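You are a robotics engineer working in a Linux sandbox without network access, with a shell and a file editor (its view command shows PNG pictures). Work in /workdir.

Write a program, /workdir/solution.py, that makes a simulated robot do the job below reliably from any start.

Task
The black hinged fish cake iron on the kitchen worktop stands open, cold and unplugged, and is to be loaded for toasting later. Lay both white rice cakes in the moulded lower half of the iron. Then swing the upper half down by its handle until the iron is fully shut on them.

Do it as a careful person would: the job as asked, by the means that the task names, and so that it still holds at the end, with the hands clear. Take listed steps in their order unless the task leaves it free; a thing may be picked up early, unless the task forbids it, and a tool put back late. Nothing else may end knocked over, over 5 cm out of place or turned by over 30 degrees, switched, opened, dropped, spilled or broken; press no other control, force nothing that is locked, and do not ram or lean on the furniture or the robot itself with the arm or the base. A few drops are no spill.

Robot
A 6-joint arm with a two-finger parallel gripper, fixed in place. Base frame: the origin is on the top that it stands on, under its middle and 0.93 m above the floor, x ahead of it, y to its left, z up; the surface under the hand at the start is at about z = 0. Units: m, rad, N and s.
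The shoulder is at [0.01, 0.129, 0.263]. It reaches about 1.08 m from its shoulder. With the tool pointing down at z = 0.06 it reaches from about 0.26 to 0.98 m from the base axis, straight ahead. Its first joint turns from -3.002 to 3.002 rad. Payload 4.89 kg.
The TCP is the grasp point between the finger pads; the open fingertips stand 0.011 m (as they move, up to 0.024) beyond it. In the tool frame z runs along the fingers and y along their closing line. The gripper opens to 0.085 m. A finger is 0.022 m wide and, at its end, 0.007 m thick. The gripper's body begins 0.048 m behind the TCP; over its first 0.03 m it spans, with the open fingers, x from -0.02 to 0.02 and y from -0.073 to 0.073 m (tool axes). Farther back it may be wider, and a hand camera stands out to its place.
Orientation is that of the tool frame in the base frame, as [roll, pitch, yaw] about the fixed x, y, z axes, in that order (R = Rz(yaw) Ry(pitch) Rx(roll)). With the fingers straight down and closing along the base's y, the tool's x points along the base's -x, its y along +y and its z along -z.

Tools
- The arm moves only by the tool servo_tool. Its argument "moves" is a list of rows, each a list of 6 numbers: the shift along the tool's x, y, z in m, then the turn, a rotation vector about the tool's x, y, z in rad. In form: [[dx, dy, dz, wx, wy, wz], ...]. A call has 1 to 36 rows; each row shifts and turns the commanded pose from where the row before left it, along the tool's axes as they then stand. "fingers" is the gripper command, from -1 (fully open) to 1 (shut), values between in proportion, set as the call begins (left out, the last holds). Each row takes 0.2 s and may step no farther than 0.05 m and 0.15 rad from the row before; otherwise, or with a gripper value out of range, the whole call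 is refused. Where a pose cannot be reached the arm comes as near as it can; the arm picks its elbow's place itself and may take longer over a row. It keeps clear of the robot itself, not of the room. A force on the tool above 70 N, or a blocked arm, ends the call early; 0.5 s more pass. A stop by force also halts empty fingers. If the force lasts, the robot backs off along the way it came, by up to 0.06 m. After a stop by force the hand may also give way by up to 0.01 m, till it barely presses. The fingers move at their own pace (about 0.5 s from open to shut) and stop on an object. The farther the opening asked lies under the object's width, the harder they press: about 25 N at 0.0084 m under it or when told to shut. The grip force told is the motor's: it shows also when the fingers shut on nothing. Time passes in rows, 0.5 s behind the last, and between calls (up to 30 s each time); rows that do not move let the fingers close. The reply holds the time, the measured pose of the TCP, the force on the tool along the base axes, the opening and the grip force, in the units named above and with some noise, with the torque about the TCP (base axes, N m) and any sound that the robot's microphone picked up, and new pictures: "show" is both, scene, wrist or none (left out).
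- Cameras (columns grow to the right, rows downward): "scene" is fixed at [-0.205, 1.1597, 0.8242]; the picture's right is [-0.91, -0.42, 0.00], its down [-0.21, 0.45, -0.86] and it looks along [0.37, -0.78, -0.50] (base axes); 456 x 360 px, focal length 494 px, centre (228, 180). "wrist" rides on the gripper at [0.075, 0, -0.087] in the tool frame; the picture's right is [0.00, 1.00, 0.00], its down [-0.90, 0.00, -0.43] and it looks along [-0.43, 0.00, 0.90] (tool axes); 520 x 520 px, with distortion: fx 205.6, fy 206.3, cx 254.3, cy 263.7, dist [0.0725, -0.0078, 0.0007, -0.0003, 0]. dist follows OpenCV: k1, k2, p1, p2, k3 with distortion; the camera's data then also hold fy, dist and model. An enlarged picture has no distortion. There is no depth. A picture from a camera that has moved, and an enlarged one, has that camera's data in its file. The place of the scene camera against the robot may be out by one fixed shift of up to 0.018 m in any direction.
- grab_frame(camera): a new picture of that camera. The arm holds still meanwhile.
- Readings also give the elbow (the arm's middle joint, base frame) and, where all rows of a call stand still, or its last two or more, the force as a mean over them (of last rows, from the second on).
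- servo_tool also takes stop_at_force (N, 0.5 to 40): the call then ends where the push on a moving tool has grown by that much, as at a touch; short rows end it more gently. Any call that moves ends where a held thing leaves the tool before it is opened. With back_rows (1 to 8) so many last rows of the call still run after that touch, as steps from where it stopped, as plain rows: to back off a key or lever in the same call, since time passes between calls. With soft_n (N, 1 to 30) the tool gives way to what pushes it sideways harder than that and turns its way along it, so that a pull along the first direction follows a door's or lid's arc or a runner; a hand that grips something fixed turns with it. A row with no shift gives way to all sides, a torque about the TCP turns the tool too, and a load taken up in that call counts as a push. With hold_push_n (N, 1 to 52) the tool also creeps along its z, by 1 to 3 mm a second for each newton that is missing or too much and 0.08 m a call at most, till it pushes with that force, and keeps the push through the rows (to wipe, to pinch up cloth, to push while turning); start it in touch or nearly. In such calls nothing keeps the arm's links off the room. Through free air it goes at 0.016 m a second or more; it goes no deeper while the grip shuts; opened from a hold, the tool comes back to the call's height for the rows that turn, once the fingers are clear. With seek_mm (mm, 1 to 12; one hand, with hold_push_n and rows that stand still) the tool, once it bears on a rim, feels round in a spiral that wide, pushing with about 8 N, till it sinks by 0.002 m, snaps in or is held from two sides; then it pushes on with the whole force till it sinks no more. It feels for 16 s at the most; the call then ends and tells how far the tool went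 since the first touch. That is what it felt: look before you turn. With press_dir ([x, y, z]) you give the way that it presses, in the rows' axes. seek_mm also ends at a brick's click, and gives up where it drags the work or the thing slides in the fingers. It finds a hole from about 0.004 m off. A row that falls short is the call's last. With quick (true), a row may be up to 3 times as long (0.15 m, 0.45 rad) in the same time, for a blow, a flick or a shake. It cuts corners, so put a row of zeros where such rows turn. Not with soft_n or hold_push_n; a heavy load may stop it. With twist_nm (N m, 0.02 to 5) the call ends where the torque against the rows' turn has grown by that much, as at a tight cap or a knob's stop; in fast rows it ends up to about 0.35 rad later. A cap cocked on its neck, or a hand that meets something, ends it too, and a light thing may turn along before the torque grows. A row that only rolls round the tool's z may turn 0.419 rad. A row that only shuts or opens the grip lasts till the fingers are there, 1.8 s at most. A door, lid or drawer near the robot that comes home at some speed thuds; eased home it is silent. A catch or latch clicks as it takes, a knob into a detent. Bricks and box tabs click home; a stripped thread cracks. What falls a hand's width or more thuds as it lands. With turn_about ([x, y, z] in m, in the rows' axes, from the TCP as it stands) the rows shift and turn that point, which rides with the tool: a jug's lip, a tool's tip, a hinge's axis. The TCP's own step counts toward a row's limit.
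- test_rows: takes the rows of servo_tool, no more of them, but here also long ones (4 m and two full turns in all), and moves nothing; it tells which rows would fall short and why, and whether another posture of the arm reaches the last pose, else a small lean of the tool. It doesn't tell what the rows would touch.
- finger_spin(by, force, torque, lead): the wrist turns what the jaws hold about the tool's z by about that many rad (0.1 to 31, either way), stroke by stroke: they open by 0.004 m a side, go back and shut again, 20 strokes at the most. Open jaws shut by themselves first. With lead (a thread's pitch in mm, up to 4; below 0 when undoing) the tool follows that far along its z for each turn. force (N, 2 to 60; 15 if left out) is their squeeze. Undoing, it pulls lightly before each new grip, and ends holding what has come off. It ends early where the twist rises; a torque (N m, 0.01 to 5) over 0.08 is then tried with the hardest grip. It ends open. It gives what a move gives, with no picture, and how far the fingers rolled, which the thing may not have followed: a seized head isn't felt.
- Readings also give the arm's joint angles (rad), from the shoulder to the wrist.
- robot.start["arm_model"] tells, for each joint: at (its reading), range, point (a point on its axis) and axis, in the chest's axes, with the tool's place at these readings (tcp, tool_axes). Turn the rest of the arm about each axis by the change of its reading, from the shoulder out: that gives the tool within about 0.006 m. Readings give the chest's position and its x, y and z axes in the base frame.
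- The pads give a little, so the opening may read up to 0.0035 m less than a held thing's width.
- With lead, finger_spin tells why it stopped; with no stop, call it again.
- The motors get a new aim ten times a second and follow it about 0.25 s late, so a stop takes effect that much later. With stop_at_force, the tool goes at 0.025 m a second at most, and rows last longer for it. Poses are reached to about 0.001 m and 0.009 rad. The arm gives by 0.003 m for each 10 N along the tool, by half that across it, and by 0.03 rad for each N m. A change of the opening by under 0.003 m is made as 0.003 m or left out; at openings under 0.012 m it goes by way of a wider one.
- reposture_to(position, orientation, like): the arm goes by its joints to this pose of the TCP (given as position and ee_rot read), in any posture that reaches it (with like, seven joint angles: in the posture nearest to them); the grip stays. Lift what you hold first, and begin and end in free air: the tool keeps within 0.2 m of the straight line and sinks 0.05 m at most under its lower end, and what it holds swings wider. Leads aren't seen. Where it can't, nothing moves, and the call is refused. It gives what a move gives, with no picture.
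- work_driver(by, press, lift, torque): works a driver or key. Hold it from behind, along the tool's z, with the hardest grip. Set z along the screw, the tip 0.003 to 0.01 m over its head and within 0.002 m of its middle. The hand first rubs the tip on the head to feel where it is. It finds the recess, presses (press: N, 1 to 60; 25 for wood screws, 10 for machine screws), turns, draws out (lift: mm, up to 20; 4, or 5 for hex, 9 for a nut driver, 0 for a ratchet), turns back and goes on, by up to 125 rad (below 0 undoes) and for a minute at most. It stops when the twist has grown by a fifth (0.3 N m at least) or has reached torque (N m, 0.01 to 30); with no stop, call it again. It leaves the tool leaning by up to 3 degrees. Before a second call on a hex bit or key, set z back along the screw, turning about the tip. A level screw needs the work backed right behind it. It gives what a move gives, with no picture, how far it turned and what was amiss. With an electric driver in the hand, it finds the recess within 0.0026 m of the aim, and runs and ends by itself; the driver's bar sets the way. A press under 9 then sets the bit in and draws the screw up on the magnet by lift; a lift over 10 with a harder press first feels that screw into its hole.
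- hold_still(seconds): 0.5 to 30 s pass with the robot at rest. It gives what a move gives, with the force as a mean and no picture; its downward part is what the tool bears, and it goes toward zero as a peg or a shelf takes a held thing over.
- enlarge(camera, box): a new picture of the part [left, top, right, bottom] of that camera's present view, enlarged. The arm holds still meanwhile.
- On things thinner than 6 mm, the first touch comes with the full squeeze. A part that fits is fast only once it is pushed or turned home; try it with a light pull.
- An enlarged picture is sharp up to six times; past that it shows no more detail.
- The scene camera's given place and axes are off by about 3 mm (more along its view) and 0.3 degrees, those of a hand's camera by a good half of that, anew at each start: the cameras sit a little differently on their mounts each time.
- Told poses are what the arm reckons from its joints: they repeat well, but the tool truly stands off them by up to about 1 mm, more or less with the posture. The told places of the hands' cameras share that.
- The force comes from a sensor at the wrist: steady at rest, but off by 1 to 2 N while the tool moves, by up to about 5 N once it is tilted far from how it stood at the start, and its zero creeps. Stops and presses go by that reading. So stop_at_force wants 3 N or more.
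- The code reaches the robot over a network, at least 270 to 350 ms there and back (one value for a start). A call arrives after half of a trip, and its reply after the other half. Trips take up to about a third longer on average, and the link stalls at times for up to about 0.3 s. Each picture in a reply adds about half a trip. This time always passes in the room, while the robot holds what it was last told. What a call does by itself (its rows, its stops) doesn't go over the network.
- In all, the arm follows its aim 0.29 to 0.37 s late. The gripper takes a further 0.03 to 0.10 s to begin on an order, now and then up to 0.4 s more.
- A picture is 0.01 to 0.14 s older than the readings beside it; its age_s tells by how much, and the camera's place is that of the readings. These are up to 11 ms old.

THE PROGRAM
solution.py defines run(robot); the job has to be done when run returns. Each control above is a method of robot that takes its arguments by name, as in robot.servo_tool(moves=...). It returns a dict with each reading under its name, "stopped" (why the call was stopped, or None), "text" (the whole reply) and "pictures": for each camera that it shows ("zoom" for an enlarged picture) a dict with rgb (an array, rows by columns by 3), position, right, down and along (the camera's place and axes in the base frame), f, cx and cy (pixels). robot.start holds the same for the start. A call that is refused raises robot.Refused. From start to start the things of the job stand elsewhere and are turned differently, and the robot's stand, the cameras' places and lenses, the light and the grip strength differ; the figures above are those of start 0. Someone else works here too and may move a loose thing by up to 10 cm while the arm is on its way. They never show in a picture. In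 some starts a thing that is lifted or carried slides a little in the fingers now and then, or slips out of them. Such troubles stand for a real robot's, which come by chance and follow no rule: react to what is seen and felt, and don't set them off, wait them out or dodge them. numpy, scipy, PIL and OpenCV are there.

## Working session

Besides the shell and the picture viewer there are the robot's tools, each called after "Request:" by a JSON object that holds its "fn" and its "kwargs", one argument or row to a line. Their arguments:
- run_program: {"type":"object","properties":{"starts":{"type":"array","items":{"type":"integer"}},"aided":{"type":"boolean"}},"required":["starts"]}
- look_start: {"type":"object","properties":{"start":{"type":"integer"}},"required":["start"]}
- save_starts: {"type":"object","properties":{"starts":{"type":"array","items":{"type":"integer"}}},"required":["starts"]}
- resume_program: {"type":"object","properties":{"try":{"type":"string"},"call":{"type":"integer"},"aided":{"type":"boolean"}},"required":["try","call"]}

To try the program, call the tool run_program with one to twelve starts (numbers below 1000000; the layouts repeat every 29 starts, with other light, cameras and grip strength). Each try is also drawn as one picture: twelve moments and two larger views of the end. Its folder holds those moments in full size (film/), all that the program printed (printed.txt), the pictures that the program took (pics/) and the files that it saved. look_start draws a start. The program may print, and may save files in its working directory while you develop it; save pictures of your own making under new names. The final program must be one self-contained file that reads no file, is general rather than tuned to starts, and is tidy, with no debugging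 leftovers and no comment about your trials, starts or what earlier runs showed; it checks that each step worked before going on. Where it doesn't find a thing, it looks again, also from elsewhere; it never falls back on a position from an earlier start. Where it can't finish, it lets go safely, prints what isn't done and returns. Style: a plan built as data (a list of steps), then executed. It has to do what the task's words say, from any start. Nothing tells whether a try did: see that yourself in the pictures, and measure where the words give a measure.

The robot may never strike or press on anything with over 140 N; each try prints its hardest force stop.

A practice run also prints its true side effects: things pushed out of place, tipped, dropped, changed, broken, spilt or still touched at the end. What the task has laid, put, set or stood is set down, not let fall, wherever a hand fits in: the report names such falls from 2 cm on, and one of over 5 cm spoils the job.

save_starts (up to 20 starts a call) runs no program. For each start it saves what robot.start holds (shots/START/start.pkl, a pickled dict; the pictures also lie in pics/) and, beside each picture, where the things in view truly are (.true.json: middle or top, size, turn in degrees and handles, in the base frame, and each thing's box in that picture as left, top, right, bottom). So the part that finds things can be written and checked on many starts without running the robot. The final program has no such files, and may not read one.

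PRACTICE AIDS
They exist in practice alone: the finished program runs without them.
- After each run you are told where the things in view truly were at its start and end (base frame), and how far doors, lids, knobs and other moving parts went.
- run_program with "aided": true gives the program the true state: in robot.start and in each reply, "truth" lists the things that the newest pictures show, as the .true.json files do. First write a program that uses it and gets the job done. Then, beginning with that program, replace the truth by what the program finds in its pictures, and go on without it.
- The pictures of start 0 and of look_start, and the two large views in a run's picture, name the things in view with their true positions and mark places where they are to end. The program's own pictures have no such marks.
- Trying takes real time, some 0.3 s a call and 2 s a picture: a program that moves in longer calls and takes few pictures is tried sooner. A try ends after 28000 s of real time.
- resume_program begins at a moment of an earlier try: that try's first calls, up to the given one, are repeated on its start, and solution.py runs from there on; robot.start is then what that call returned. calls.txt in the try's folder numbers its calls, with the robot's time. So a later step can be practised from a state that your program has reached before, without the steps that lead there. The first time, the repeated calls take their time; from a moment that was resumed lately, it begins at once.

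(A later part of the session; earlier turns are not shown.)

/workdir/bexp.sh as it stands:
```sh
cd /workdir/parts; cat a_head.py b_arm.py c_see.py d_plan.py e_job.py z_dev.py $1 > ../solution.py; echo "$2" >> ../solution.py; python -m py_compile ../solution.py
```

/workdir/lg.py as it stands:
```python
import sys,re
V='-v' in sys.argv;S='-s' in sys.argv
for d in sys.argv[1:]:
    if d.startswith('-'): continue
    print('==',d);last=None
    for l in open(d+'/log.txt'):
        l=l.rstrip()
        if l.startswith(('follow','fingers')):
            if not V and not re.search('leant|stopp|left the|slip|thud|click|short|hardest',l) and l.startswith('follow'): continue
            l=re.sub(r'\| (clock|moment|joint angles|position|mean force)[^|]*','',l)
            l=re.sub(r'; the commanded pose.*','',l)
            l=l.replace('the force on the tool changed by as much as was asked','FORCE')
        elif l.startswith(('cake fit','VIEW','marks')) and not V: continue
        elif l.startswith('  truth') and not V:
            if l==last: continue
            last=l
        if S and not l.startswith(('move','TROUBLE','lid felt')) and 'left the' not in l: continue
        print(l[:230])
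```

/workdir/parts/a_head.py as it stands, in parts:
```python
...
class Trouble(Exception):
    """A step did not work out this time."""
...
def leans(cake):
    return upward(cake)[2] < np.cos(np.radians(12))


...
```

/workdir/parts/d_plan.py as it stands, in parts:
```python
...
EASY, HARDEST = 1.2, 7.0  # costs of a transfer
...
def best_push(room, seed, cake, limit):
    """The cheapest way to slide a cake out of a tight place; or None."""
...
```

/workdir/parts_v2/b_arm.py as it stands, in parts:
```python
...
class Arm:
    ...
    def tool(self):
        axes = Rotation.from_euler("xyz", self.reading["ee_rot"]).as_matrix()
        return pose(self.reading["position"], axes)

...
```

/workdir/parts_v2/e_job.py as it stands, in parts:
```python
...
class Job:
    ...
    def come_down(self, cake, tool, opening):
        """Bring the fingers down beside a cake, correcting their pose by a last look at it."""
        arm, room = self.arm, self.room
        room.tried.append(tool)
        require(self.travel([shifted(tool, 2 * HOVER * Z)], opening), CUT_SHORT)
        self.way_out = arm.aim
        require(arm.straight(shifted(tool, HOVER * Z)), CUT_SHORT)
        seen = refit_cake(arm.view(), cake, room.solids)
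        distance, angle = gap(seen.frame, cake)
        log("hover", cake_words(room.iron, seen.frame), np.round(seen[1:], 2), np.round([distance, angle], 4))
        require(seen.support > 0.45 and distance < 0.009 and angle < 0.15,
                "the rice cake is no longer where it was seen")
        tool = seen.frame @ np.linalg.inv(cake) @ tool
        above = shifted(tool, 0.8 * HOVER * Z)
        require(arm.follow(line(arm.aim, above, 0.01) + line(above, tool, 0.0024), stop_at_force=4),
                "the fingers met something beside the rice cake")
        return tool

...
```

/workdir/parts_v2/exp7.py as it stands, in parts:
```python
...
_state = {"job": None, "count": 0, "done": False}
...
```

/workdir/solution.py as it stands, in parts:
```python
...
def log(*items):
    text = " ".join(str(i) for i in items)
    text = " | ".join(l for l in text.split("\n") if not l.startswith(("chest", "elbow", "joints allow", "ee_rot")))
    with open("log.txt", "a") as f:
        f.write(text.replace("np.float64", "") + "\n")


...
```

```bash
cd /workdir && for s in 59 51 55 53 36 58; do echo == $s; python lg.py runs/024_start$s | cut -c1-190 | grep -v '^again' | grep -A9 'slipped out' | grep -E '^(move|cakes|TROU|hover|  truth|follow|fingers)'; done; python lg.py runs/024_start51 | cut -c1-190 | grep -v '^again' | grep -A5 'met something'
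```

```text
== 59
TROUBLE the rice cake slipped out
  truth [([0.248, 0.355, 0.057], -121.0, 20), ([0.39, 0.404, 0.008], -95.0, 0)]
cakes ['base [0.2452 0.3549 0.0566] yaw 59 tilt 19 iron [ 0.0473 -0.0475]', 'base [0.3875 0.4032 0.008 ] yaw 85 tilt 0 iron [-0.0185 -0.1825]'] [(1.0), (1.0)]
move (0.048,-0.044,0.057,-76) L30 m1.1/1.1 >(-0.034,0.004,0.046,90) tilt10 c0.9
hover base [0.2438 0.3557 0.0566] yaw 59 tilt 19 iron [ 0.0488 -0.047 ] [1. 1.] [0.0016 0.004 ]
fingers 0.0544 clock: 121.9 | wrist_force: [0.1, -1.0, 2.2] | width: 0.0561 | grip_force: 1.4 | stopped in row 4: the held thing left the tool
  truth [([0.274, 0.261, 0.094], -134.0, 8), ([0.39, 0.404, 0.008], -95.0, 0)]
fingers 0.07 clock: 134.3 | wrist_force: [0.9, -0.5, 3.0] | width: 0.0701 | grip_force: 0.1 
== 51
TROUBLE the rice cake slipped out
  truth [([0.366, 0.403, 0.008], -86.0, 0), ([0.294, 0.31, 0.056], 45.0, 21)]
cakes ['base [0.2937 0.3104 0.0571] yaw 45 tilt 22 iron [-0.0172 -0.0482]', 'base [0.3666 0.4029 0.008 ] yaw 94 tilt 0 iron [-0.0031 -0.1651]'] [(1.0), (1.0)]
move (-0.018,-0.047,0.057,-90) L38 m1.7/1.6 >(-0.035,0.001,0.046,90) c0.6
  truth [([0.366, 0.403, 0.008], -86.0, 0), ([0.242, 0.27, 0.046], 46.0, 0)]
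hover base [0.2886 0.307  0.0571] yaw 46 tilt 22 iron [-0.016  -0.0422] [0.48 0.83] [0.0061 0.009 ]
follow 11 {'stop_at_force': 4} [0.0129 0.0051] clock: 76.0 | wrist_force: [0.4, 0.9, 0.9] | width: 0.0745 | grip_force: 0.0 | stopped in row 7: FORCE
TROUBLE the fingers met something beside the rice cake
== 55
TROUBLE the rice cake slipped out
  truth [([0.271, 0.267, 0.046], 45.0, 0), ([0.259, 0.381, 0.066], -113.0, 0)]
cakes ['base [0.2687 0.2692 0.046 ] yaw 45 tilt 0 iron [-0.0308 -0.0002]', 'base [0.2578 0.3821 0.063 ] yaw 67 tilt 0 iron [ 0.0566 -0.0725]'] [(1.0), (1.0)]
move (0.058,-0.072,0.063,-68) L8 m1.9/1.1 >(0.035,0.000,0.046,-90) c0.0
hover base [0.2588 0.3821 0.063 ] yaw 67 tilt 0 iron [ 0.0558 -0.0732] [0.92 1.  ] [0.001  0.0034]
fingers 0.0544 clock: 155.5 | wrist_force: [0.0, 0.0, 2.7] | width: 0.0552 | grip_force: 1.9 
  truth [([0.271, 0.267, 0.046], 45.0, 0), ([0.223, 0.315, 0.092], -134.0, 0)]
fingers 0.07 clock: 166.1 | wrist_force: [0.1, -0.1, 1.1] | width: 0.0708 | grip_force: 0.2 
== 53
TROUBLE the rice cake slipped out
  truth [([0.251, 0.352, 0.057], -125.0, 20), ([0.272, 0.267, 0.046], -135.0, 0)]
cakes ['base [0.252  0.3534 0.0561] yaw 55 tilt 19 iron [ 0.0414 -0.0467]', 'base [0.2728 0.2697 0.046 ] yaw 45 tilt 0 iron [-0.0325 -0.0021]'] [(1.0), (1.0)]
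move (0.042,-0.048,0.056,-80) L25 m1.3/1.7 >(0.034,-0.001,0.046,-90) c0.2
hover base [0.2504 0.3481 0.0561] yaw 56 tilt 19 iron [ 0.0388 -0.0418] [1.  0.9] [0.0055 0.0048]
fingers 0.0544 clock: 156.0 | wrist_force: [-0.7, 0.4, 1.4] | width: 0.0552 | grip_force: 2.2 
follow 4 {} [0.0357 0.2971] clock: 158.7 | wrist_force: [0.4, 0.6, -1.5] | width: 0.0547 | grip_force: 1.5 | stopped in row 1: the held thing left the tool
  truth [([0.224, 0.315, 0.086], -135.0, 3), ([0.272, 0.267, 0.046], -135.0, 0)]
== 36
TROUBLE the rice cake slipped out
  truth [([0.332, 0.426, 0.008], -93.0, 0), ([0.297, 0.317, 0.058], -135.0, 25)]
cakes ['base [0.2976 0.3175 0.0583] yaw 46 tilt 25 iron [-0.0137 -0.0553]', 'base [0.332  0.4253 0.008 ] yaw 87 tilt 0 iron [ 0.038  -0.1559]'] [(1.0), (1.0)]
move (-0.016,-0.055,0.058,-89) L40 m1.9/1.4 >(-0.036,0.000,0.046,-90) c0.6
  truth [([0.332, 0.426, 0.008], -93.0, 0), ([0.241, 0.285, 0.046], -135.0, 0)]
hover base [0.3002 0.3175 0.0583] yaw 48 tilt 25 iron [-0.0156 -0.0571] [0.26 0.92] [0.0026 0.031 ]
TROUBLE the rice cake is no longer where it was seen
cakes ['base [0.2421 0.2844 0.046 ] yaw 45 tilt 0 iron [0.0021 0.0071]', 'base [0.3318 0.4251 0.008 ] yaw 86 tilt 0 iron [ 0.038  -0.1559]'] [(1.0), (1.0)]
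== 58
TROUBLE the rice cake slipped out
  truth [([0.272, 0.266, 0.046], -135.0, 0), ([0.278, 0.339, 0.059], 45.0, 26)]
cakes ['base [0.2788 0.3408 0.0579] yaw 45 tilt 25 iron [ 0.0138 -0.0572]', 'base [0.2728 0.268  0.046 ] yaw 45 tilt 0 iron [-0.0336 -0.0016]'] [(1.0), (1.0)]
move (0.014,-0.058,0.058,90) L26 m1.0/1.2 >(0.034,-0.001,0.046,90) c0.4
hover base [0.2785 0.3405 0.0579] yaw 45 tilt 25 iron [ 0.0138 -0.0568] [1.  0.9] [0.0004 0.0022]
fingers 0.0544 clock: 114.1 | wrist_force: [-0.7, -2.6, 2.8] | width: 0.0543 | grip_force: 3.0 
  truth [([0.272, 0.266, 0.046], -135.0, 0), ([0.224, 0.316, 0.091], -136.0, 5)]
fingers 0.07 clock: 129.8 | wrist_force: [0.7, 0.3, 0.1] | width: 0.07 | grip_force: 0.0 
TROUBLE the fingers met something beside the rice cake
iron [-1.2  0.9 -0.1]
cakes ['base [0.2425 0.27   0.046 ] yaw 46 tilt 0 iron [-0.0095  0.0168]', 'base [0.3664 0.403  0.008 ] yaw 94 tilt 0 iron [-0.0026 -0.1649]'] [(1.0), (1.0)]
move (-0.004,-0.164,0.008,-41) W24 m1.5/2.1 >(0.064,-0.187,0.008,-68) c0.5
hover base [0.3662 0.4027 0.008 ] yaw 94 tilt 0 iron [-0.0027 -0.1645] [1. 1.] [0.0004 0.0022]
fingers 0.0363 clock: 113.0 | wrist_force: [-0.2, -1.0, 1.3] | width: 0.0367 | grip_force: 2.1 
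```

```bash
cd /workdir && sed -i 's/seen.support > 0.45 and/seen.support > 0.55 and/' parts/e_job.py && cat parts/exp7.py > parts/exp9.py && cat >> parts/exp9.py <<'EOF'

_next_move = next_move


def next_move(room, seed, cakes):
    for cake in cakes:
        if leans(cake):
            return best_push(room, seed, cake, HARDEST) or _next_move(room, seed, cakes)
    return _next_move(room, seed, cakes)


_slide_in = slide_in


def slide_in(view, tool, load):
    if not _state.get("putback") and tool[2, 3] > 0.07:
        _state["putback"] = True
        raise Trouble("EXPERIMENT: put it back")
    return _slide_in(view, tool, load)
EOF
sh bexp.sh exp9.py "EDGES = [0.062, 0.064, 0.052, 0.066, 0.055]"
```

```text
(no output)
```

Request:
{"fn": "run_program", "kwargs": {
  "starts": [59,53,58],
  "aided": true
}}

```text
start 59: the program ran to its end; ended at 323 s after 158 calls; force stops 0; side effects: none; picture: runs/025_start59/film.png
truly, at the start (base frame, m): rice cake middle [0.304, 0.445, 0.008], turned -135.0 degrees; fish cake iron top [0.247, 0.29, 0.038], turned -135.0 degrees; rice cake middle [0.39, 0.404, 0.008], turned -95.0 degrees; fish cake iron lid middle [0.333, 0.205, 0.168], turned to 100.0 degrees (shut 0.0, open 100.0)
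truly, at the end (base frame, m): rice cake middle [0.246, 0.345, 0.046], turned -123.0 degrees; fish cake iron top [0.247, 0.29, 0.038], turned -135.0 degrees; rice cake middle [0.267, 0.266, 0.046], turned -135.0 degrees; fish cake iron lid middle [0.244, 0.294, 0.078], turned to -0.0 degrees (shut 0.0, open 100.0); fish cake iron bake button middle [0.129, 0.323, 0.042], slid to -0.0 (shut 0.0, open 0.003); fish cake iron middle [0.24, 0.297, 0.035], turned -135.0 degrees; fish cake iron cord middle [0.4, 0.215, 0.03]; kettle lid middle [0.504, 0.306, 0.174], turned -135.0 degrees; toaster oven door middle [0.364, 0.05, 0.123], turned to -0.0 degrees (shut 0.0, open 88.0); electric kettle middle [0.5, 0.302, 0.092], turned -135.0 degrees; fish cake iron plug middle [0.445, 0.177, 0.015], turned -135.0 degrees; kettle base middle [0.504, 0.306, 0.006], turned -135.0 degrees; kettle base cord middle [0.516, 0.418, 0.008]; electric kettle switch middle [0.556, 0.358, 0.029], turned to 0.1 degrees (shut 0.0, open 18.0); toaster oven heat dial middle [0.228, -0.074, 0.16], turned to 0.0 degrees (shut 0.0, open 210.0); toaster oven timer dial middle [0.228, -0.074, 0.08], turned to 0.0 degrees (shut 0.0, open 270.0)
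truly, parts that move: fish cake iron lid turns from 0 (shut) to 100 (open) degrees: 100 at the start, -0 to 100 on the way, -0 at the end; fish cake iron bake button slides from 0 (shut) to 3 (open) mm: -0 at the start, -0 to -0 on the way, -0 at the end; toaster oven door turns from 0 (shut) to 88 (open) degrees: -0 at the start, -0 to -0 on the way, -0 at the end; electric kettle switch turns from 0 (shut) to 18 (open) degrees: 0.1 at the start, 0.1 to 0.1 on the way, 0.1 at the end; toaster oven heat dial turns from 0 (shut) to 210 (open) degrees: 0 at the start, 0 to 0 on the way, 0 at the end; toaster oven timer dial turns from 0 (shut) to 270 (open) degrees: 0 at the start, 0 to 0 on the way, 0 at the end; toaster oven crumb tray slides from 0 (shut) to 150 (open) mm: 0 at the start, 0 to 0 on the way, 0 at the end
done: find the iron and the rice cakes
  trouble: the rice cake is no longer where it was seen
DROP at [ 0.04  -0.054  0.086] laid 0
  trouble: the rice cake slipped out
done: lay the first rice cake in the mould
  trouble: EXPERIMENT: put it back
done: lay the second rice cake in the mould
done: swing the lid shut by its handle and take the hand clear

start 53: the program ran to its end; ended at 226 s after 120 calls; force stops 0; side effects: none; picture: runs/025_start53/film.png
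truly, at the start (base frame, m): rice cake middle [0.342, 0.427, 0.008], turned -131.0 degrees; fish cake iron top [0.247, 0.29, 0.038], turned -135.0 degrees; rice cake middle [0.327, 0.519, 0.008], turned -162.0 degrees; fish cake iron lid middle [0.333, 0.205, 0.168], turned to 100.0 degrees (shut 0.0, open 100.0)
truly, at the end (base frame, m): rice cake middle [0.247, 0.345, 0.046], turned -126.0 degrees; fish cake iron top [0.247, 0.29, 0.038], turned -135.0 degrees; rice cake middle [0.273, 0.265, 0.046], turned -135.0 degrees; fish cake iron lid middle [0.244, 0.294, 0.078], turned to -0.0 degrees (shut 0.0, open 100.0); fish cake iron bake button middle [0.129, 0.323, 0.042], slid to -0.0 (shut 0.0, open 0.003); fish cake iron middle [0.24, 0.297, 0.035], turned -135.0 degrees; fish cake iron cord middle [0.4, 0.215, 0.03]; kettle lid middle [0.504, 0.306, 0.174], turned -135.0 degrees; electric kettle middle [0.5, 0.302, 0.092], turned -135.0 degrees; toaster oven door middle [0.364, 0.05, 0.123], turned to -0.0 degrees (shut 0.0, open 88.0); fish cake iron plug middle [0.445, 0.177, 0.015], turned -135.0 degrees; kettle base middle [0.504, 0.306, 0.006], turned -135.0 degrees; kettle base cord middle [0.516, 0.418, 0.008]; electric kettle switch middle [0.556, 0.358, 0.029], turned to 0.1 degrees (shut 0.0, open 18.0); toaster oven heat dial middle [0.228, -0.074, 0.16], turned to 0.0 degrees (shut 0.0, open 210.0); toaster oven timer dial middle [0.228, -0.074, 0.08], turned to 0.0 degrees (shut 0.0, open 270.0)
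truly, parts that move: fish cake iron lid turns from 0 (shut) to 100 (open) degrees: 100 at the start, -0 to 100 on the way, -0 at the end; fish cake iron bake button slides from 0 (shut) to 3 (open) mm: -0 at the start, -0 to -0 on the way, -0 at the end; toaster oven door turns from 0 (shut) to 88 (open) degrees: -0 at the start, -0 to -0 on the way, -0 at the end; electric kettle switch turns from 0 (shut) to 18 (open) degrees: 0.1 at the start, 0.1 to 0.1 on the way, 0.1 at the end; toaster oven heat dial turns from 0 (shut) to 210 (open) degrees: 0 at the start, 0 to 0 on the way, 0 at the end; toaster oven timer dial turns from 0 (shut) to 270 (open) degrees: 0 at the start, 0 to 0 on the way, 0 at the end; toaster oven crumb tray slides from 0 (shut) to 150 (open) mm: 0 at the start, 0 to 0 on the way, 0 at the end
done: find the iron and the rice cakes
  trouble: EXPERIMENT: put it back
done: lay the first rice cake in the mould
DROP at [ 0.044 -0.048  0.085] laid 1
  trouble: the rice cake slipped out
done: lay the second rice cake in the mould
done: swing the lid shut by its handle and take the hand clear

start 58: the program ran to its end; ended at 196 s after 101 calls; force stops 0; side effects: rice cake was let fall 3 cm into its place; picture: runs/025_start58/film.png
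truly, at the start (base frame, m): rice cake middle [0.332, 0.457, 0.008], turned 180.0 degrees; fish cake iron top [0.247, 0.29, 0.038], turned -135.0 degrees; rice cake middle [0.416, 0.384, 0.008], turned 41.0 degrees; fish cake iron lid middle [0.333, 0.205, 0.168], turned to 100.0 degrees (shut 0.0, open 100.0); kettle lid middle [0.504, 0.306, 0.174], turned -135.0 degrees; electric kettle middle [0.5, 0.302, 0.092], turned -135.0 degrees; fish cake iron middle [0.24, 0.297, 0.035], turned -135.0 degrees; fish cake iron bake button middle [0.129, 0.323, 0.042], slid to -0.0 (shut 0.0, open 0.003); kettle base cord middle [0.516, 0.418, 0.008]; electric kettle switch middle [0.556, 0.358, 0.029], turned to 0.1 degrees (shut 0.0, open 18.0); fish cake iron cord middle [0.4, 0.215, 0.03]; kettle base middle [0.504, 0.306, 0.006], turned -135.0 degrees
truly, at the end (base frame, m): rice cake middle [0.274, 0.265, 0.046], turned -135.0 degrees; fish cake iron top [0.247, 0.29, 0.038], turned -135.0 degrees; rice cake middle [0.269, 0.327, 0.046], turned 46.0 degrees; fish cake iron lid middle [0.244, 0.294, 0.078], turned to -0.0 degrees (shut 0.0, open 100.0); fish cake iron bake button middle [0.129, 0.323, 0.042], slid to -0.0 (shut 0.0, open 0.003); fish cake iron middle [0.24, 0.297, 0.035], turned -135.0 degrees; fish cake iron cord middle [0.4, 0.215, 0.03]; kettle lid middle [0.504, 0.306, 0.174], turned -135.0 degrees; electric kettle middle [0.5, 0.302, 0.092], turned -135.0 degrees; toaster oven door middle [0.364, 0.05, 0.123], turned to -0.0 degrees (shut 0.0, open 88.0); fish cake iron plug middle [0.445, 0.177, 0.015], turned -135.0 degrees; kettle base middle [0.504, 0.306, 0.006], turned -135.0 degrees; kettle base cord middle [0.516, 0.418, 0.008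]; electric kettle switch middle [0.556, 0.358, 0.029], turned to 0.1 degrees (shut 0.0, open 18.0); toaster oven heat dial middle [0.228, -0.074, 0.16], turned to 0.0 degrees (shut 0.0, open 210.0); toaster oven timer dial middle [0.228, -0.074, 0.08], turned to 0.0 degrees (shut 0.0, open 270.0)
truly, parts that move: fish cake iron lid turns from 0 (shut) to 100 (open) degrees: 100 at the start, -0 to 100 on the way, -0 at the end; fish cake iron bake button slides from 0 (shut) to 3 (open) mm: -0 at the start, -0 to -0 on the way, -0 at the end; electric kettle switch turns from 0 (shut) to 18 (open) degrees: 0.1 at the start, 0.1 to 0.1 on the way, 0.1 at the end; toaster oven door turns from 0 (shut) to 88 (open) degrees: -0 at the start, -0 to -0 on the way, -0 at the end; toaster oven heat dial turns from 0 (shut) to 210 (open) degrees: 0 at the start, 0 to 0 on the way, 0 at the end; toaster oven timer dial turns from 0 (shut) to 270 (open) degrees: 0 at the start, 0 to 0 on the way, 0 at the end; toaster oven crumb tray slides from 0 (shut) to 150 (open) mm: 0 at the start, 0 to 0 on the way, 0 at the end
done: find the iron and the rice cakes
  trouble: EXPERIMENT: put it back
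done: lay the first rice cake in the mould
DROP at [ 0.011 -0.065  0.087] laid 1
  trouble: the rice cake slipped out
done: lay the second rice cake in the mould
done: swing the lid shut by its handle and take the hand clear
```

```bash
cd /workdir && for s in 59 53 58; do echo == $s; python lg.py runs/025_start$s | cut -c1-190 | grep -v '^again' | grep -A8 -E 'PUSH|put it back' | grep -E '^(move|cakes|TROU|hover|  truth|follow|fingers)'; done
```

```text
== 59
move (0.043,-0.045,0.056,-75) PUSH lean21 m0.9 >(0.039,-0.018,0.056,-75) c2.1
hover base [0.2498 0.3522 0.0558] yaw 60 tilt 19 iron [ 0.0426 -0.049 ] [1. 1.] [0.0008 0.0014]
  truth [([0.246, 0.345, 0.046], -123.0, 0), ([0.39, 0.404, 0.008], -95.0, 0)]
cakes ['base [0.2438 0.3435 0.046 ] yaw 56 tilt 0 iron [ 0.0403 -0.0384]', 'base [0.3879 0.4035 0.008 ] yaw 85 tilt 0 iron [-0.0183 -0.1832]'] [(1.0), (1.0)]
move (-0.019,-0.180,0.008,-50) W24 m1.9/2.1 >(0.026,-0.180,0.008,90) c0.9
hover base [0.3907 0.4026 0.008 ] yaw 85 tilt 0 iron [-0.021  -0.1845] [1. 1.] [0.003  0.0051]
fingers 0.0363 clock: 186.3 | wrist_force: [0.7, 0.2, 2.7] | width: 0.0369 | grip_force: 1.3 
  truth [([0.246, 0.345, 0.046], -123.0, 0), ([0.356, 0.437, 0.021], -135.0, 0)]
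TROUBLE EXPERIMENT: put it back
follow 10 {'stop_at_force': 3} [0.0019 0.0067] clock: 237.8 | wrist_force: [0.9, 0.3, 2.8] | width: 0.0549 | grip_force: 1.5 | stopped in row 10: FORCE
fingers 0.0699 clock: 239.9 | wrist_force: [0.9, 0.2, 2.4] | width: 0.0701 | grip_force: 0.1 
  truth [([0.246, 0.345, 0.046], -123.0, 0), ([0.353, 0.438, 0.008], -135.0, 0)]
cakes ['base [0.2436 0.3433 0.046 ] yaw 56 tilt 0 iron [ 0.0405 -0.0385]', 'base [0.3508 0.4372 0.008 ] yaw 44 tilt 0 iron [ 0.032  -0.1808]'] [(1.0), (1.0)]
move (0.031,-0.177,0.008,89) L32 m1.1/1.0 >(-0.034,0.004,0.046,90) c0.6
hover base [0.3508 0.4378 0.008 ] yaw 44 tilt 0 iron [ 0.0324 -0.1811] [1. 1.] [0.0006 0.0007]
fingers 0.0544 clock: 265.4 | wrist_force: [0.9, 0.1, 3.6] | width: 0.0552 | grip_force: 1.6 | stopped in row 4: the held thing left the tool
== 53
TROUBLE EXPERIMENT: put it back
follow 10 {'stop_at_force': 3} [0.0011 0.0049] clock: 45.5 | wrist_force: [1.2, -0.8, 0.8] | width: 0.0547 | grip_force: 1.3 | stopped in row 10: FORCE
fingers 0.0697 clock: 47.5 | wrist_force: [1.2, -0.9, 1.1] | width: 0.0696 | grip_force: 0.0 
  truth [([0.342, 0.427, 0.008], -131.0, 0), ([0.327, 0.523, 0.008], -162.0, 0)]
cakes ['base [0.3429 0.4294 0.008 ] yaw 49 tilt 0 iron [ 0.0308 -0.1649]', 'base [0.3276 0.5246 0.008 ] yaw 18 tilt 0 iron [ 0.1089 -0.2214]'] [(1.0), (0.99)]
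move (0.109,-0.222,0.008,63) L32 m2.2/1.0 >(-0.034,-0.001,0.046,-90) c0.6
hover base [0.3284 0.5249 0.008 ] yaw 17 tilt 0 iron [ 0.1086 -0.2222] [0.99 1.  ] [0.0009 0.0075]
fingers 0.0544 clock: 72.1 | wrist_force: [1.8, -0.4, 3.3] | width: 0.0552 | grip_force: 1.7 
move (0.041,-0.047,0.056,-79) PUSH lean21 m0.9 >(0.035,-0.020,0.056,-79) c2.1
hover base [0.2509 0.3527 0.0565] yaw 56 tilt 21 iron [ 0.0416 -0.0458] [1. 1.] [0.0008 0.0049]
  truth [([0.247, 0.345, 0.046], -126.0, 0), ([0.273, 0.265, 0.046], -135.0, 0)]
cakes ['base [0.2476 0.3462 0.046 ] yaw 54 tilt 0 iron [ 0.0394 -0.0388]', 'base [0.2728 0.2676 0.046 ] yaw 45 tilt 0 iron [-0.0339 -0.001 ]'] [(1.0), (1.0)]
fingers 0 clock: 205.5 | wrist_force: [2.5, -1.5, 4.3] | width: 0.0137 | grip_force: 35.6 
follow 17 {'stop_at_force': 8} [0.0147 0.0078] clock: 216.9 | wrist_force: [2.0, -2.4, 0.8] | width: 0.0137 | grip_force: 35.6 | stopped in row 13: FORCE
== 58
TROUBLE EXPERIMENT: put it back
follow 10 {'stop_at_force': 3} [0.0016 0.0009] clock: 44.5 | wrist_force: [0.3, 1.0, -0.9] | width: 0.0549 | grip_force: 1.3 | stopped in row 10: FORCE
fingers 0.0699 clock: 46.4 | wrist_force: [0.1, 1.1, -0.9] | width: 0.0697 | grip_force: 0.1 
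  truth [([0.333, 0.46, 0.008], 180.0, 0), ([0.416, 0.384, 0.008], 41.0, 0)]
cakes ['base [0.4172 0.3858 0.008 ] yaw 41 tilt 0 iron [-0.0518 -0.187 ]', 'base [0.3344 0.4618 0.008 ] yaw -0 tilt 0 iron [ 0.0604 -0.1818]'] [(1.0), (0.99)]
move (0.060,-0.183,0.008,45) L32 m2.2/1.0 >(-0.034,-0.001,0.046,90) c0.6
hover base [0.3346 0.4615 0.008 ] yaw -1 tilt 0 iron [ 0.06   -0.1818] [1. 1.] [0.0004 0.0016]
fingers 0.0544 clock: 71.9 | wrist_force: [0.1, 1.5, 1.2] | width: 0.0552 | grip_force: 2.0 
move (0.012,-0.059,0.058,90) PUSH lean21 m1.0 >(0.012,-0.032,0.058,90) c2.1
hover base [0.2776 0.3392 0.0585] yaw 45 tilt 26 iron [ 0.0136 -0.0551] [1. 1.] [0.0034 0.0023]
  truth [([0.274, 0.265, 0.046], -135.0, 0), ([0.269, 0.327, 0.046], 46.0, 0)]
cakes ['base [0.2698 0.3283 0.046 ] yaw 45 tilt 0 iron [ 0.0114 -0.0418]', 'base [0.2753 0.2664 0.046 ] yaw 44 tilt 0 iron [-0.0364 -0.0021]'] [(1.0), (0.96)]
fingers 0 clock: 175.4 | wrist_force: [3.3, 1.6, 2.3] | width: 0.0137 | grip_force: 30.8 
follow 17 {'stop_at_force': 8} [0.0148 0.0178] clock: 187.0 | wrist_force: [0.9, 1.3, -0.7] | width: 0.0137 | grip_force: 30.9 | stopped in row 13: FORCE
```

```bash
cd /workdir && which black ruff pyflakes flake8 pylint 2>/dev/null; python -c "import pyflakes" 2>&1; cat > final.py <<'EOF'
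import re
src=''.join(open('/workdir/parts/'+f).read() for f in('a_head.py','b_arm.py','c_see.py','d_plan.py','e_job.py'))
out=[l for l in src.split('\n') if not re.match(r'\s*(if fits: )?log\(',l)]
text='\n'.join(out).rstrip()+'\n'
assert 'log(' not in text and 'IRON0' not in text
open('/workdir/solution.py','w').write(text)
compile(text,'solution.py','exec')
EOF
python final.py; wc -l solution.py; awk 'length>100{print FNR": "length": "$0}' solution.py
```

```text
Traceback (most recent call last):
  File "<string>", line 1, in <module>
    import pyflakes
ModuleNotFoundError: No module named 'pyflakes'
1341 solution.py
28: 102: FISH_X = 0.034                                # the two fish lie this far before and behind the middle
193: 106:         self.lines = np.stack([np.c_[points, np.ones(len(points))], np.c_[axes, np.zeros(len(axes))]], -1)
203: 107:         spins = np.eye(4) + np.sin(angles) * self.twists + (1 - np.cos(angles)) * self.twists @ self.twists
220: 106:             step = np.linalg.solve(jacobian.T @ jacobian + 1e-6 * np.eye(len(joints)), jacobian.T @ error)
401: 107:         top = np.isfinite(score) & (score == ndimage.maximum_filter(score, int(apart / self.cell) * 2 + 1))
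476: 103:     on_edge = np.clip(contrast / 0.15, 0, 1) * (np.abs(offsets - slopes @ step) < 0.0009 + 0.6 * pixel)
481: 104:     """Poses at which something like the iron's base lies: dark, with lighter worktop on three sides."""
512: 102:         return ndimage.gaussian_filter(np.where(known, values, 0), size / grid.cell) / (weight + 1e-9)
529: 107:                   for mark, image, count in zip(MARKS, (redness, -redness, view.light ** 2), (15, 15, 80))]
541: 108:             fits = miss < 0.0015 and abs(abs(gain) - 1) < 0.04 and abs(origin - complex(*near[:2])) < within
543: 102:                 best, best_score = pose((origin.real, origin.imag, 0), turn(Z, np.angle(gain))), score
576: 106:     spots = carry(cake, np.array(list(itertools.product((-1, 0, 1), (-1, 0, 1), (0,)))) * CAKE_HALF * 0.5)
595: 107:     """A flat fit close to a guess; the narrow searches keep a shaded side from passing for the outline."""
611: 105:     """A fit to each view by itself, as they disagree by millimetres. The nearest good one errs least."""
615: 115:     return fits[np.argmax(supports - 3 * distances)]._replace(support=np.dot(supports, seen) / max(sum(seen), 0.1))
625: 108:         return max((fit_cake(views, guess, solids, flat) for guess in guesses), key=lambda fit: fit.support)
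644: 103:     rough = best_from([pose(seed, spin @ attitude) for spin in spins for attitude in attitudes], False)
719: 106: DETOURS = [(0, 0), (0.015, 0), (0.03, 0), (0, 0.03), (0.06, 0.03), (0.10, 0.06), (0.16, 0.1)]    # up, out
722: 104: PAD = np.array([(x, 0, z) for x in np.linspace(-0.01, 0.01, 9) for z in np.linspace(-0.03, -0.001, 12)])
810: 102:     """The poses of a path, rising no sooner than its clearance asks: a cake that slips falls less."""
842: 102:         if (margins < np.minimum(np.maximum.accumulate(margins), min(margins[-1], 1.0)) - 0.15).any():
844: 104:         poses = [tool for tool, _ in path] if load is None else sunk(room, path, opening, without, load)
866: 101:             cost = max(cost, 2.2 * max(1.1 - margin, 0) ** 1.5 if margin >= LEAST_MARGIN else np.inf)
872: 110:     return 0.4 * sum(np.abs(tried - tool).max() < 0.1 and gap(tried, tool)[0] < 0.006 for tried in room.tried)
886: 111:     beyond_middle = min((half_height - TIP_GAP - 0.004 * higher - tips_below(axes, size)) / -axes[2, 2], 0.008)
890: 113:     tool = pose(middle + shift * sideways + (beyond_middle - tip_reach(size * (1 - SQUEEZE))) * axes[:, 2], axes)
914: 105:             tips = carry(tool, tip_reach(grip.size * (1 - SQUEEZE)) * Z)[2] - tips_below(tool, grip.size)
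956: 109:     beds = [Bed(room.iron @ pose((side * (FISH_X + out), 0, MOULD_FLOOR + CAKE_HALF[2]), turn(Z, np.pi / 2)),
968: 110:     worth = np.where((free > 0.045) & (inland > 0.012), np.minimum(free, 0.085) + np.minimum(inland, 0.08) / 2
1006: 112:             for grip in by_cost(g for axis in (0, 1) for g in grips(room, shifted(cake, stroke), axis, SQUARE)):
1008: 117:                     cost = min(cost, grip.cost + crowding(later, seed, grip.tool, (0,), cost, grip.size + GRIP_ROOM))
1027: 102:             sorted(strokes(room, seed, cake), key=lambda way: way[-1]), (0, 0.2, -0.3, 0.4, 0.6, 0.8),
1030: 113:         axes = np.c_[ahead, np.cross(Z, ahead), Z] @ turn(Y, forward) @ turn(X, np.pi + sideways) @ turn(Z, spin)
1034: 119:             cost += repeats(room, tool) + crowding(room, seed, tool, (0, HOVER, 2 * HOVER), limit - cost, PUSH_OPENING)
1035: 117:             cost += crowding(room, seed, shifted(tool, stroke), (0, HOVER), limit - cost, PUSH_OPENING, without=cake)
1047: 108:     return cheapest([move, *(best_push(room, seed, cake, move.cost if move else HARDEST) for cake in cakes),
1048: 106:                      *(into_mould(room, seed, cake, axis, HARDEST) for cake in cakes for axis in (0, 1))])
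1099: 104:         """Go to the first of these tool poses to which there is a clear way; False if stopped short."""
1102: 103:             route = plan_route(self.arm, self.room, target, opening or self.arm.opening, without, load)
1162: 101:         loose = [fit.frame[:3, 3] for fit in find_cakes(views, room) if not is_laid(iron, fit.frame)]
1168: 115:                 fits = max(find_cakes(views[-2:], room), fits, key=lambda found: sum(fit.support for fit in found))
1275: 101:         arc = [handle_grip(room.iron, angle) for angle in np.linspace(room.lid_angle, PAST_SHUT, 30)]
1282: 109:         require(arm.straight(arc[0], step=0.005, stop_at_force=6), "the fingers met something by the handle")
```

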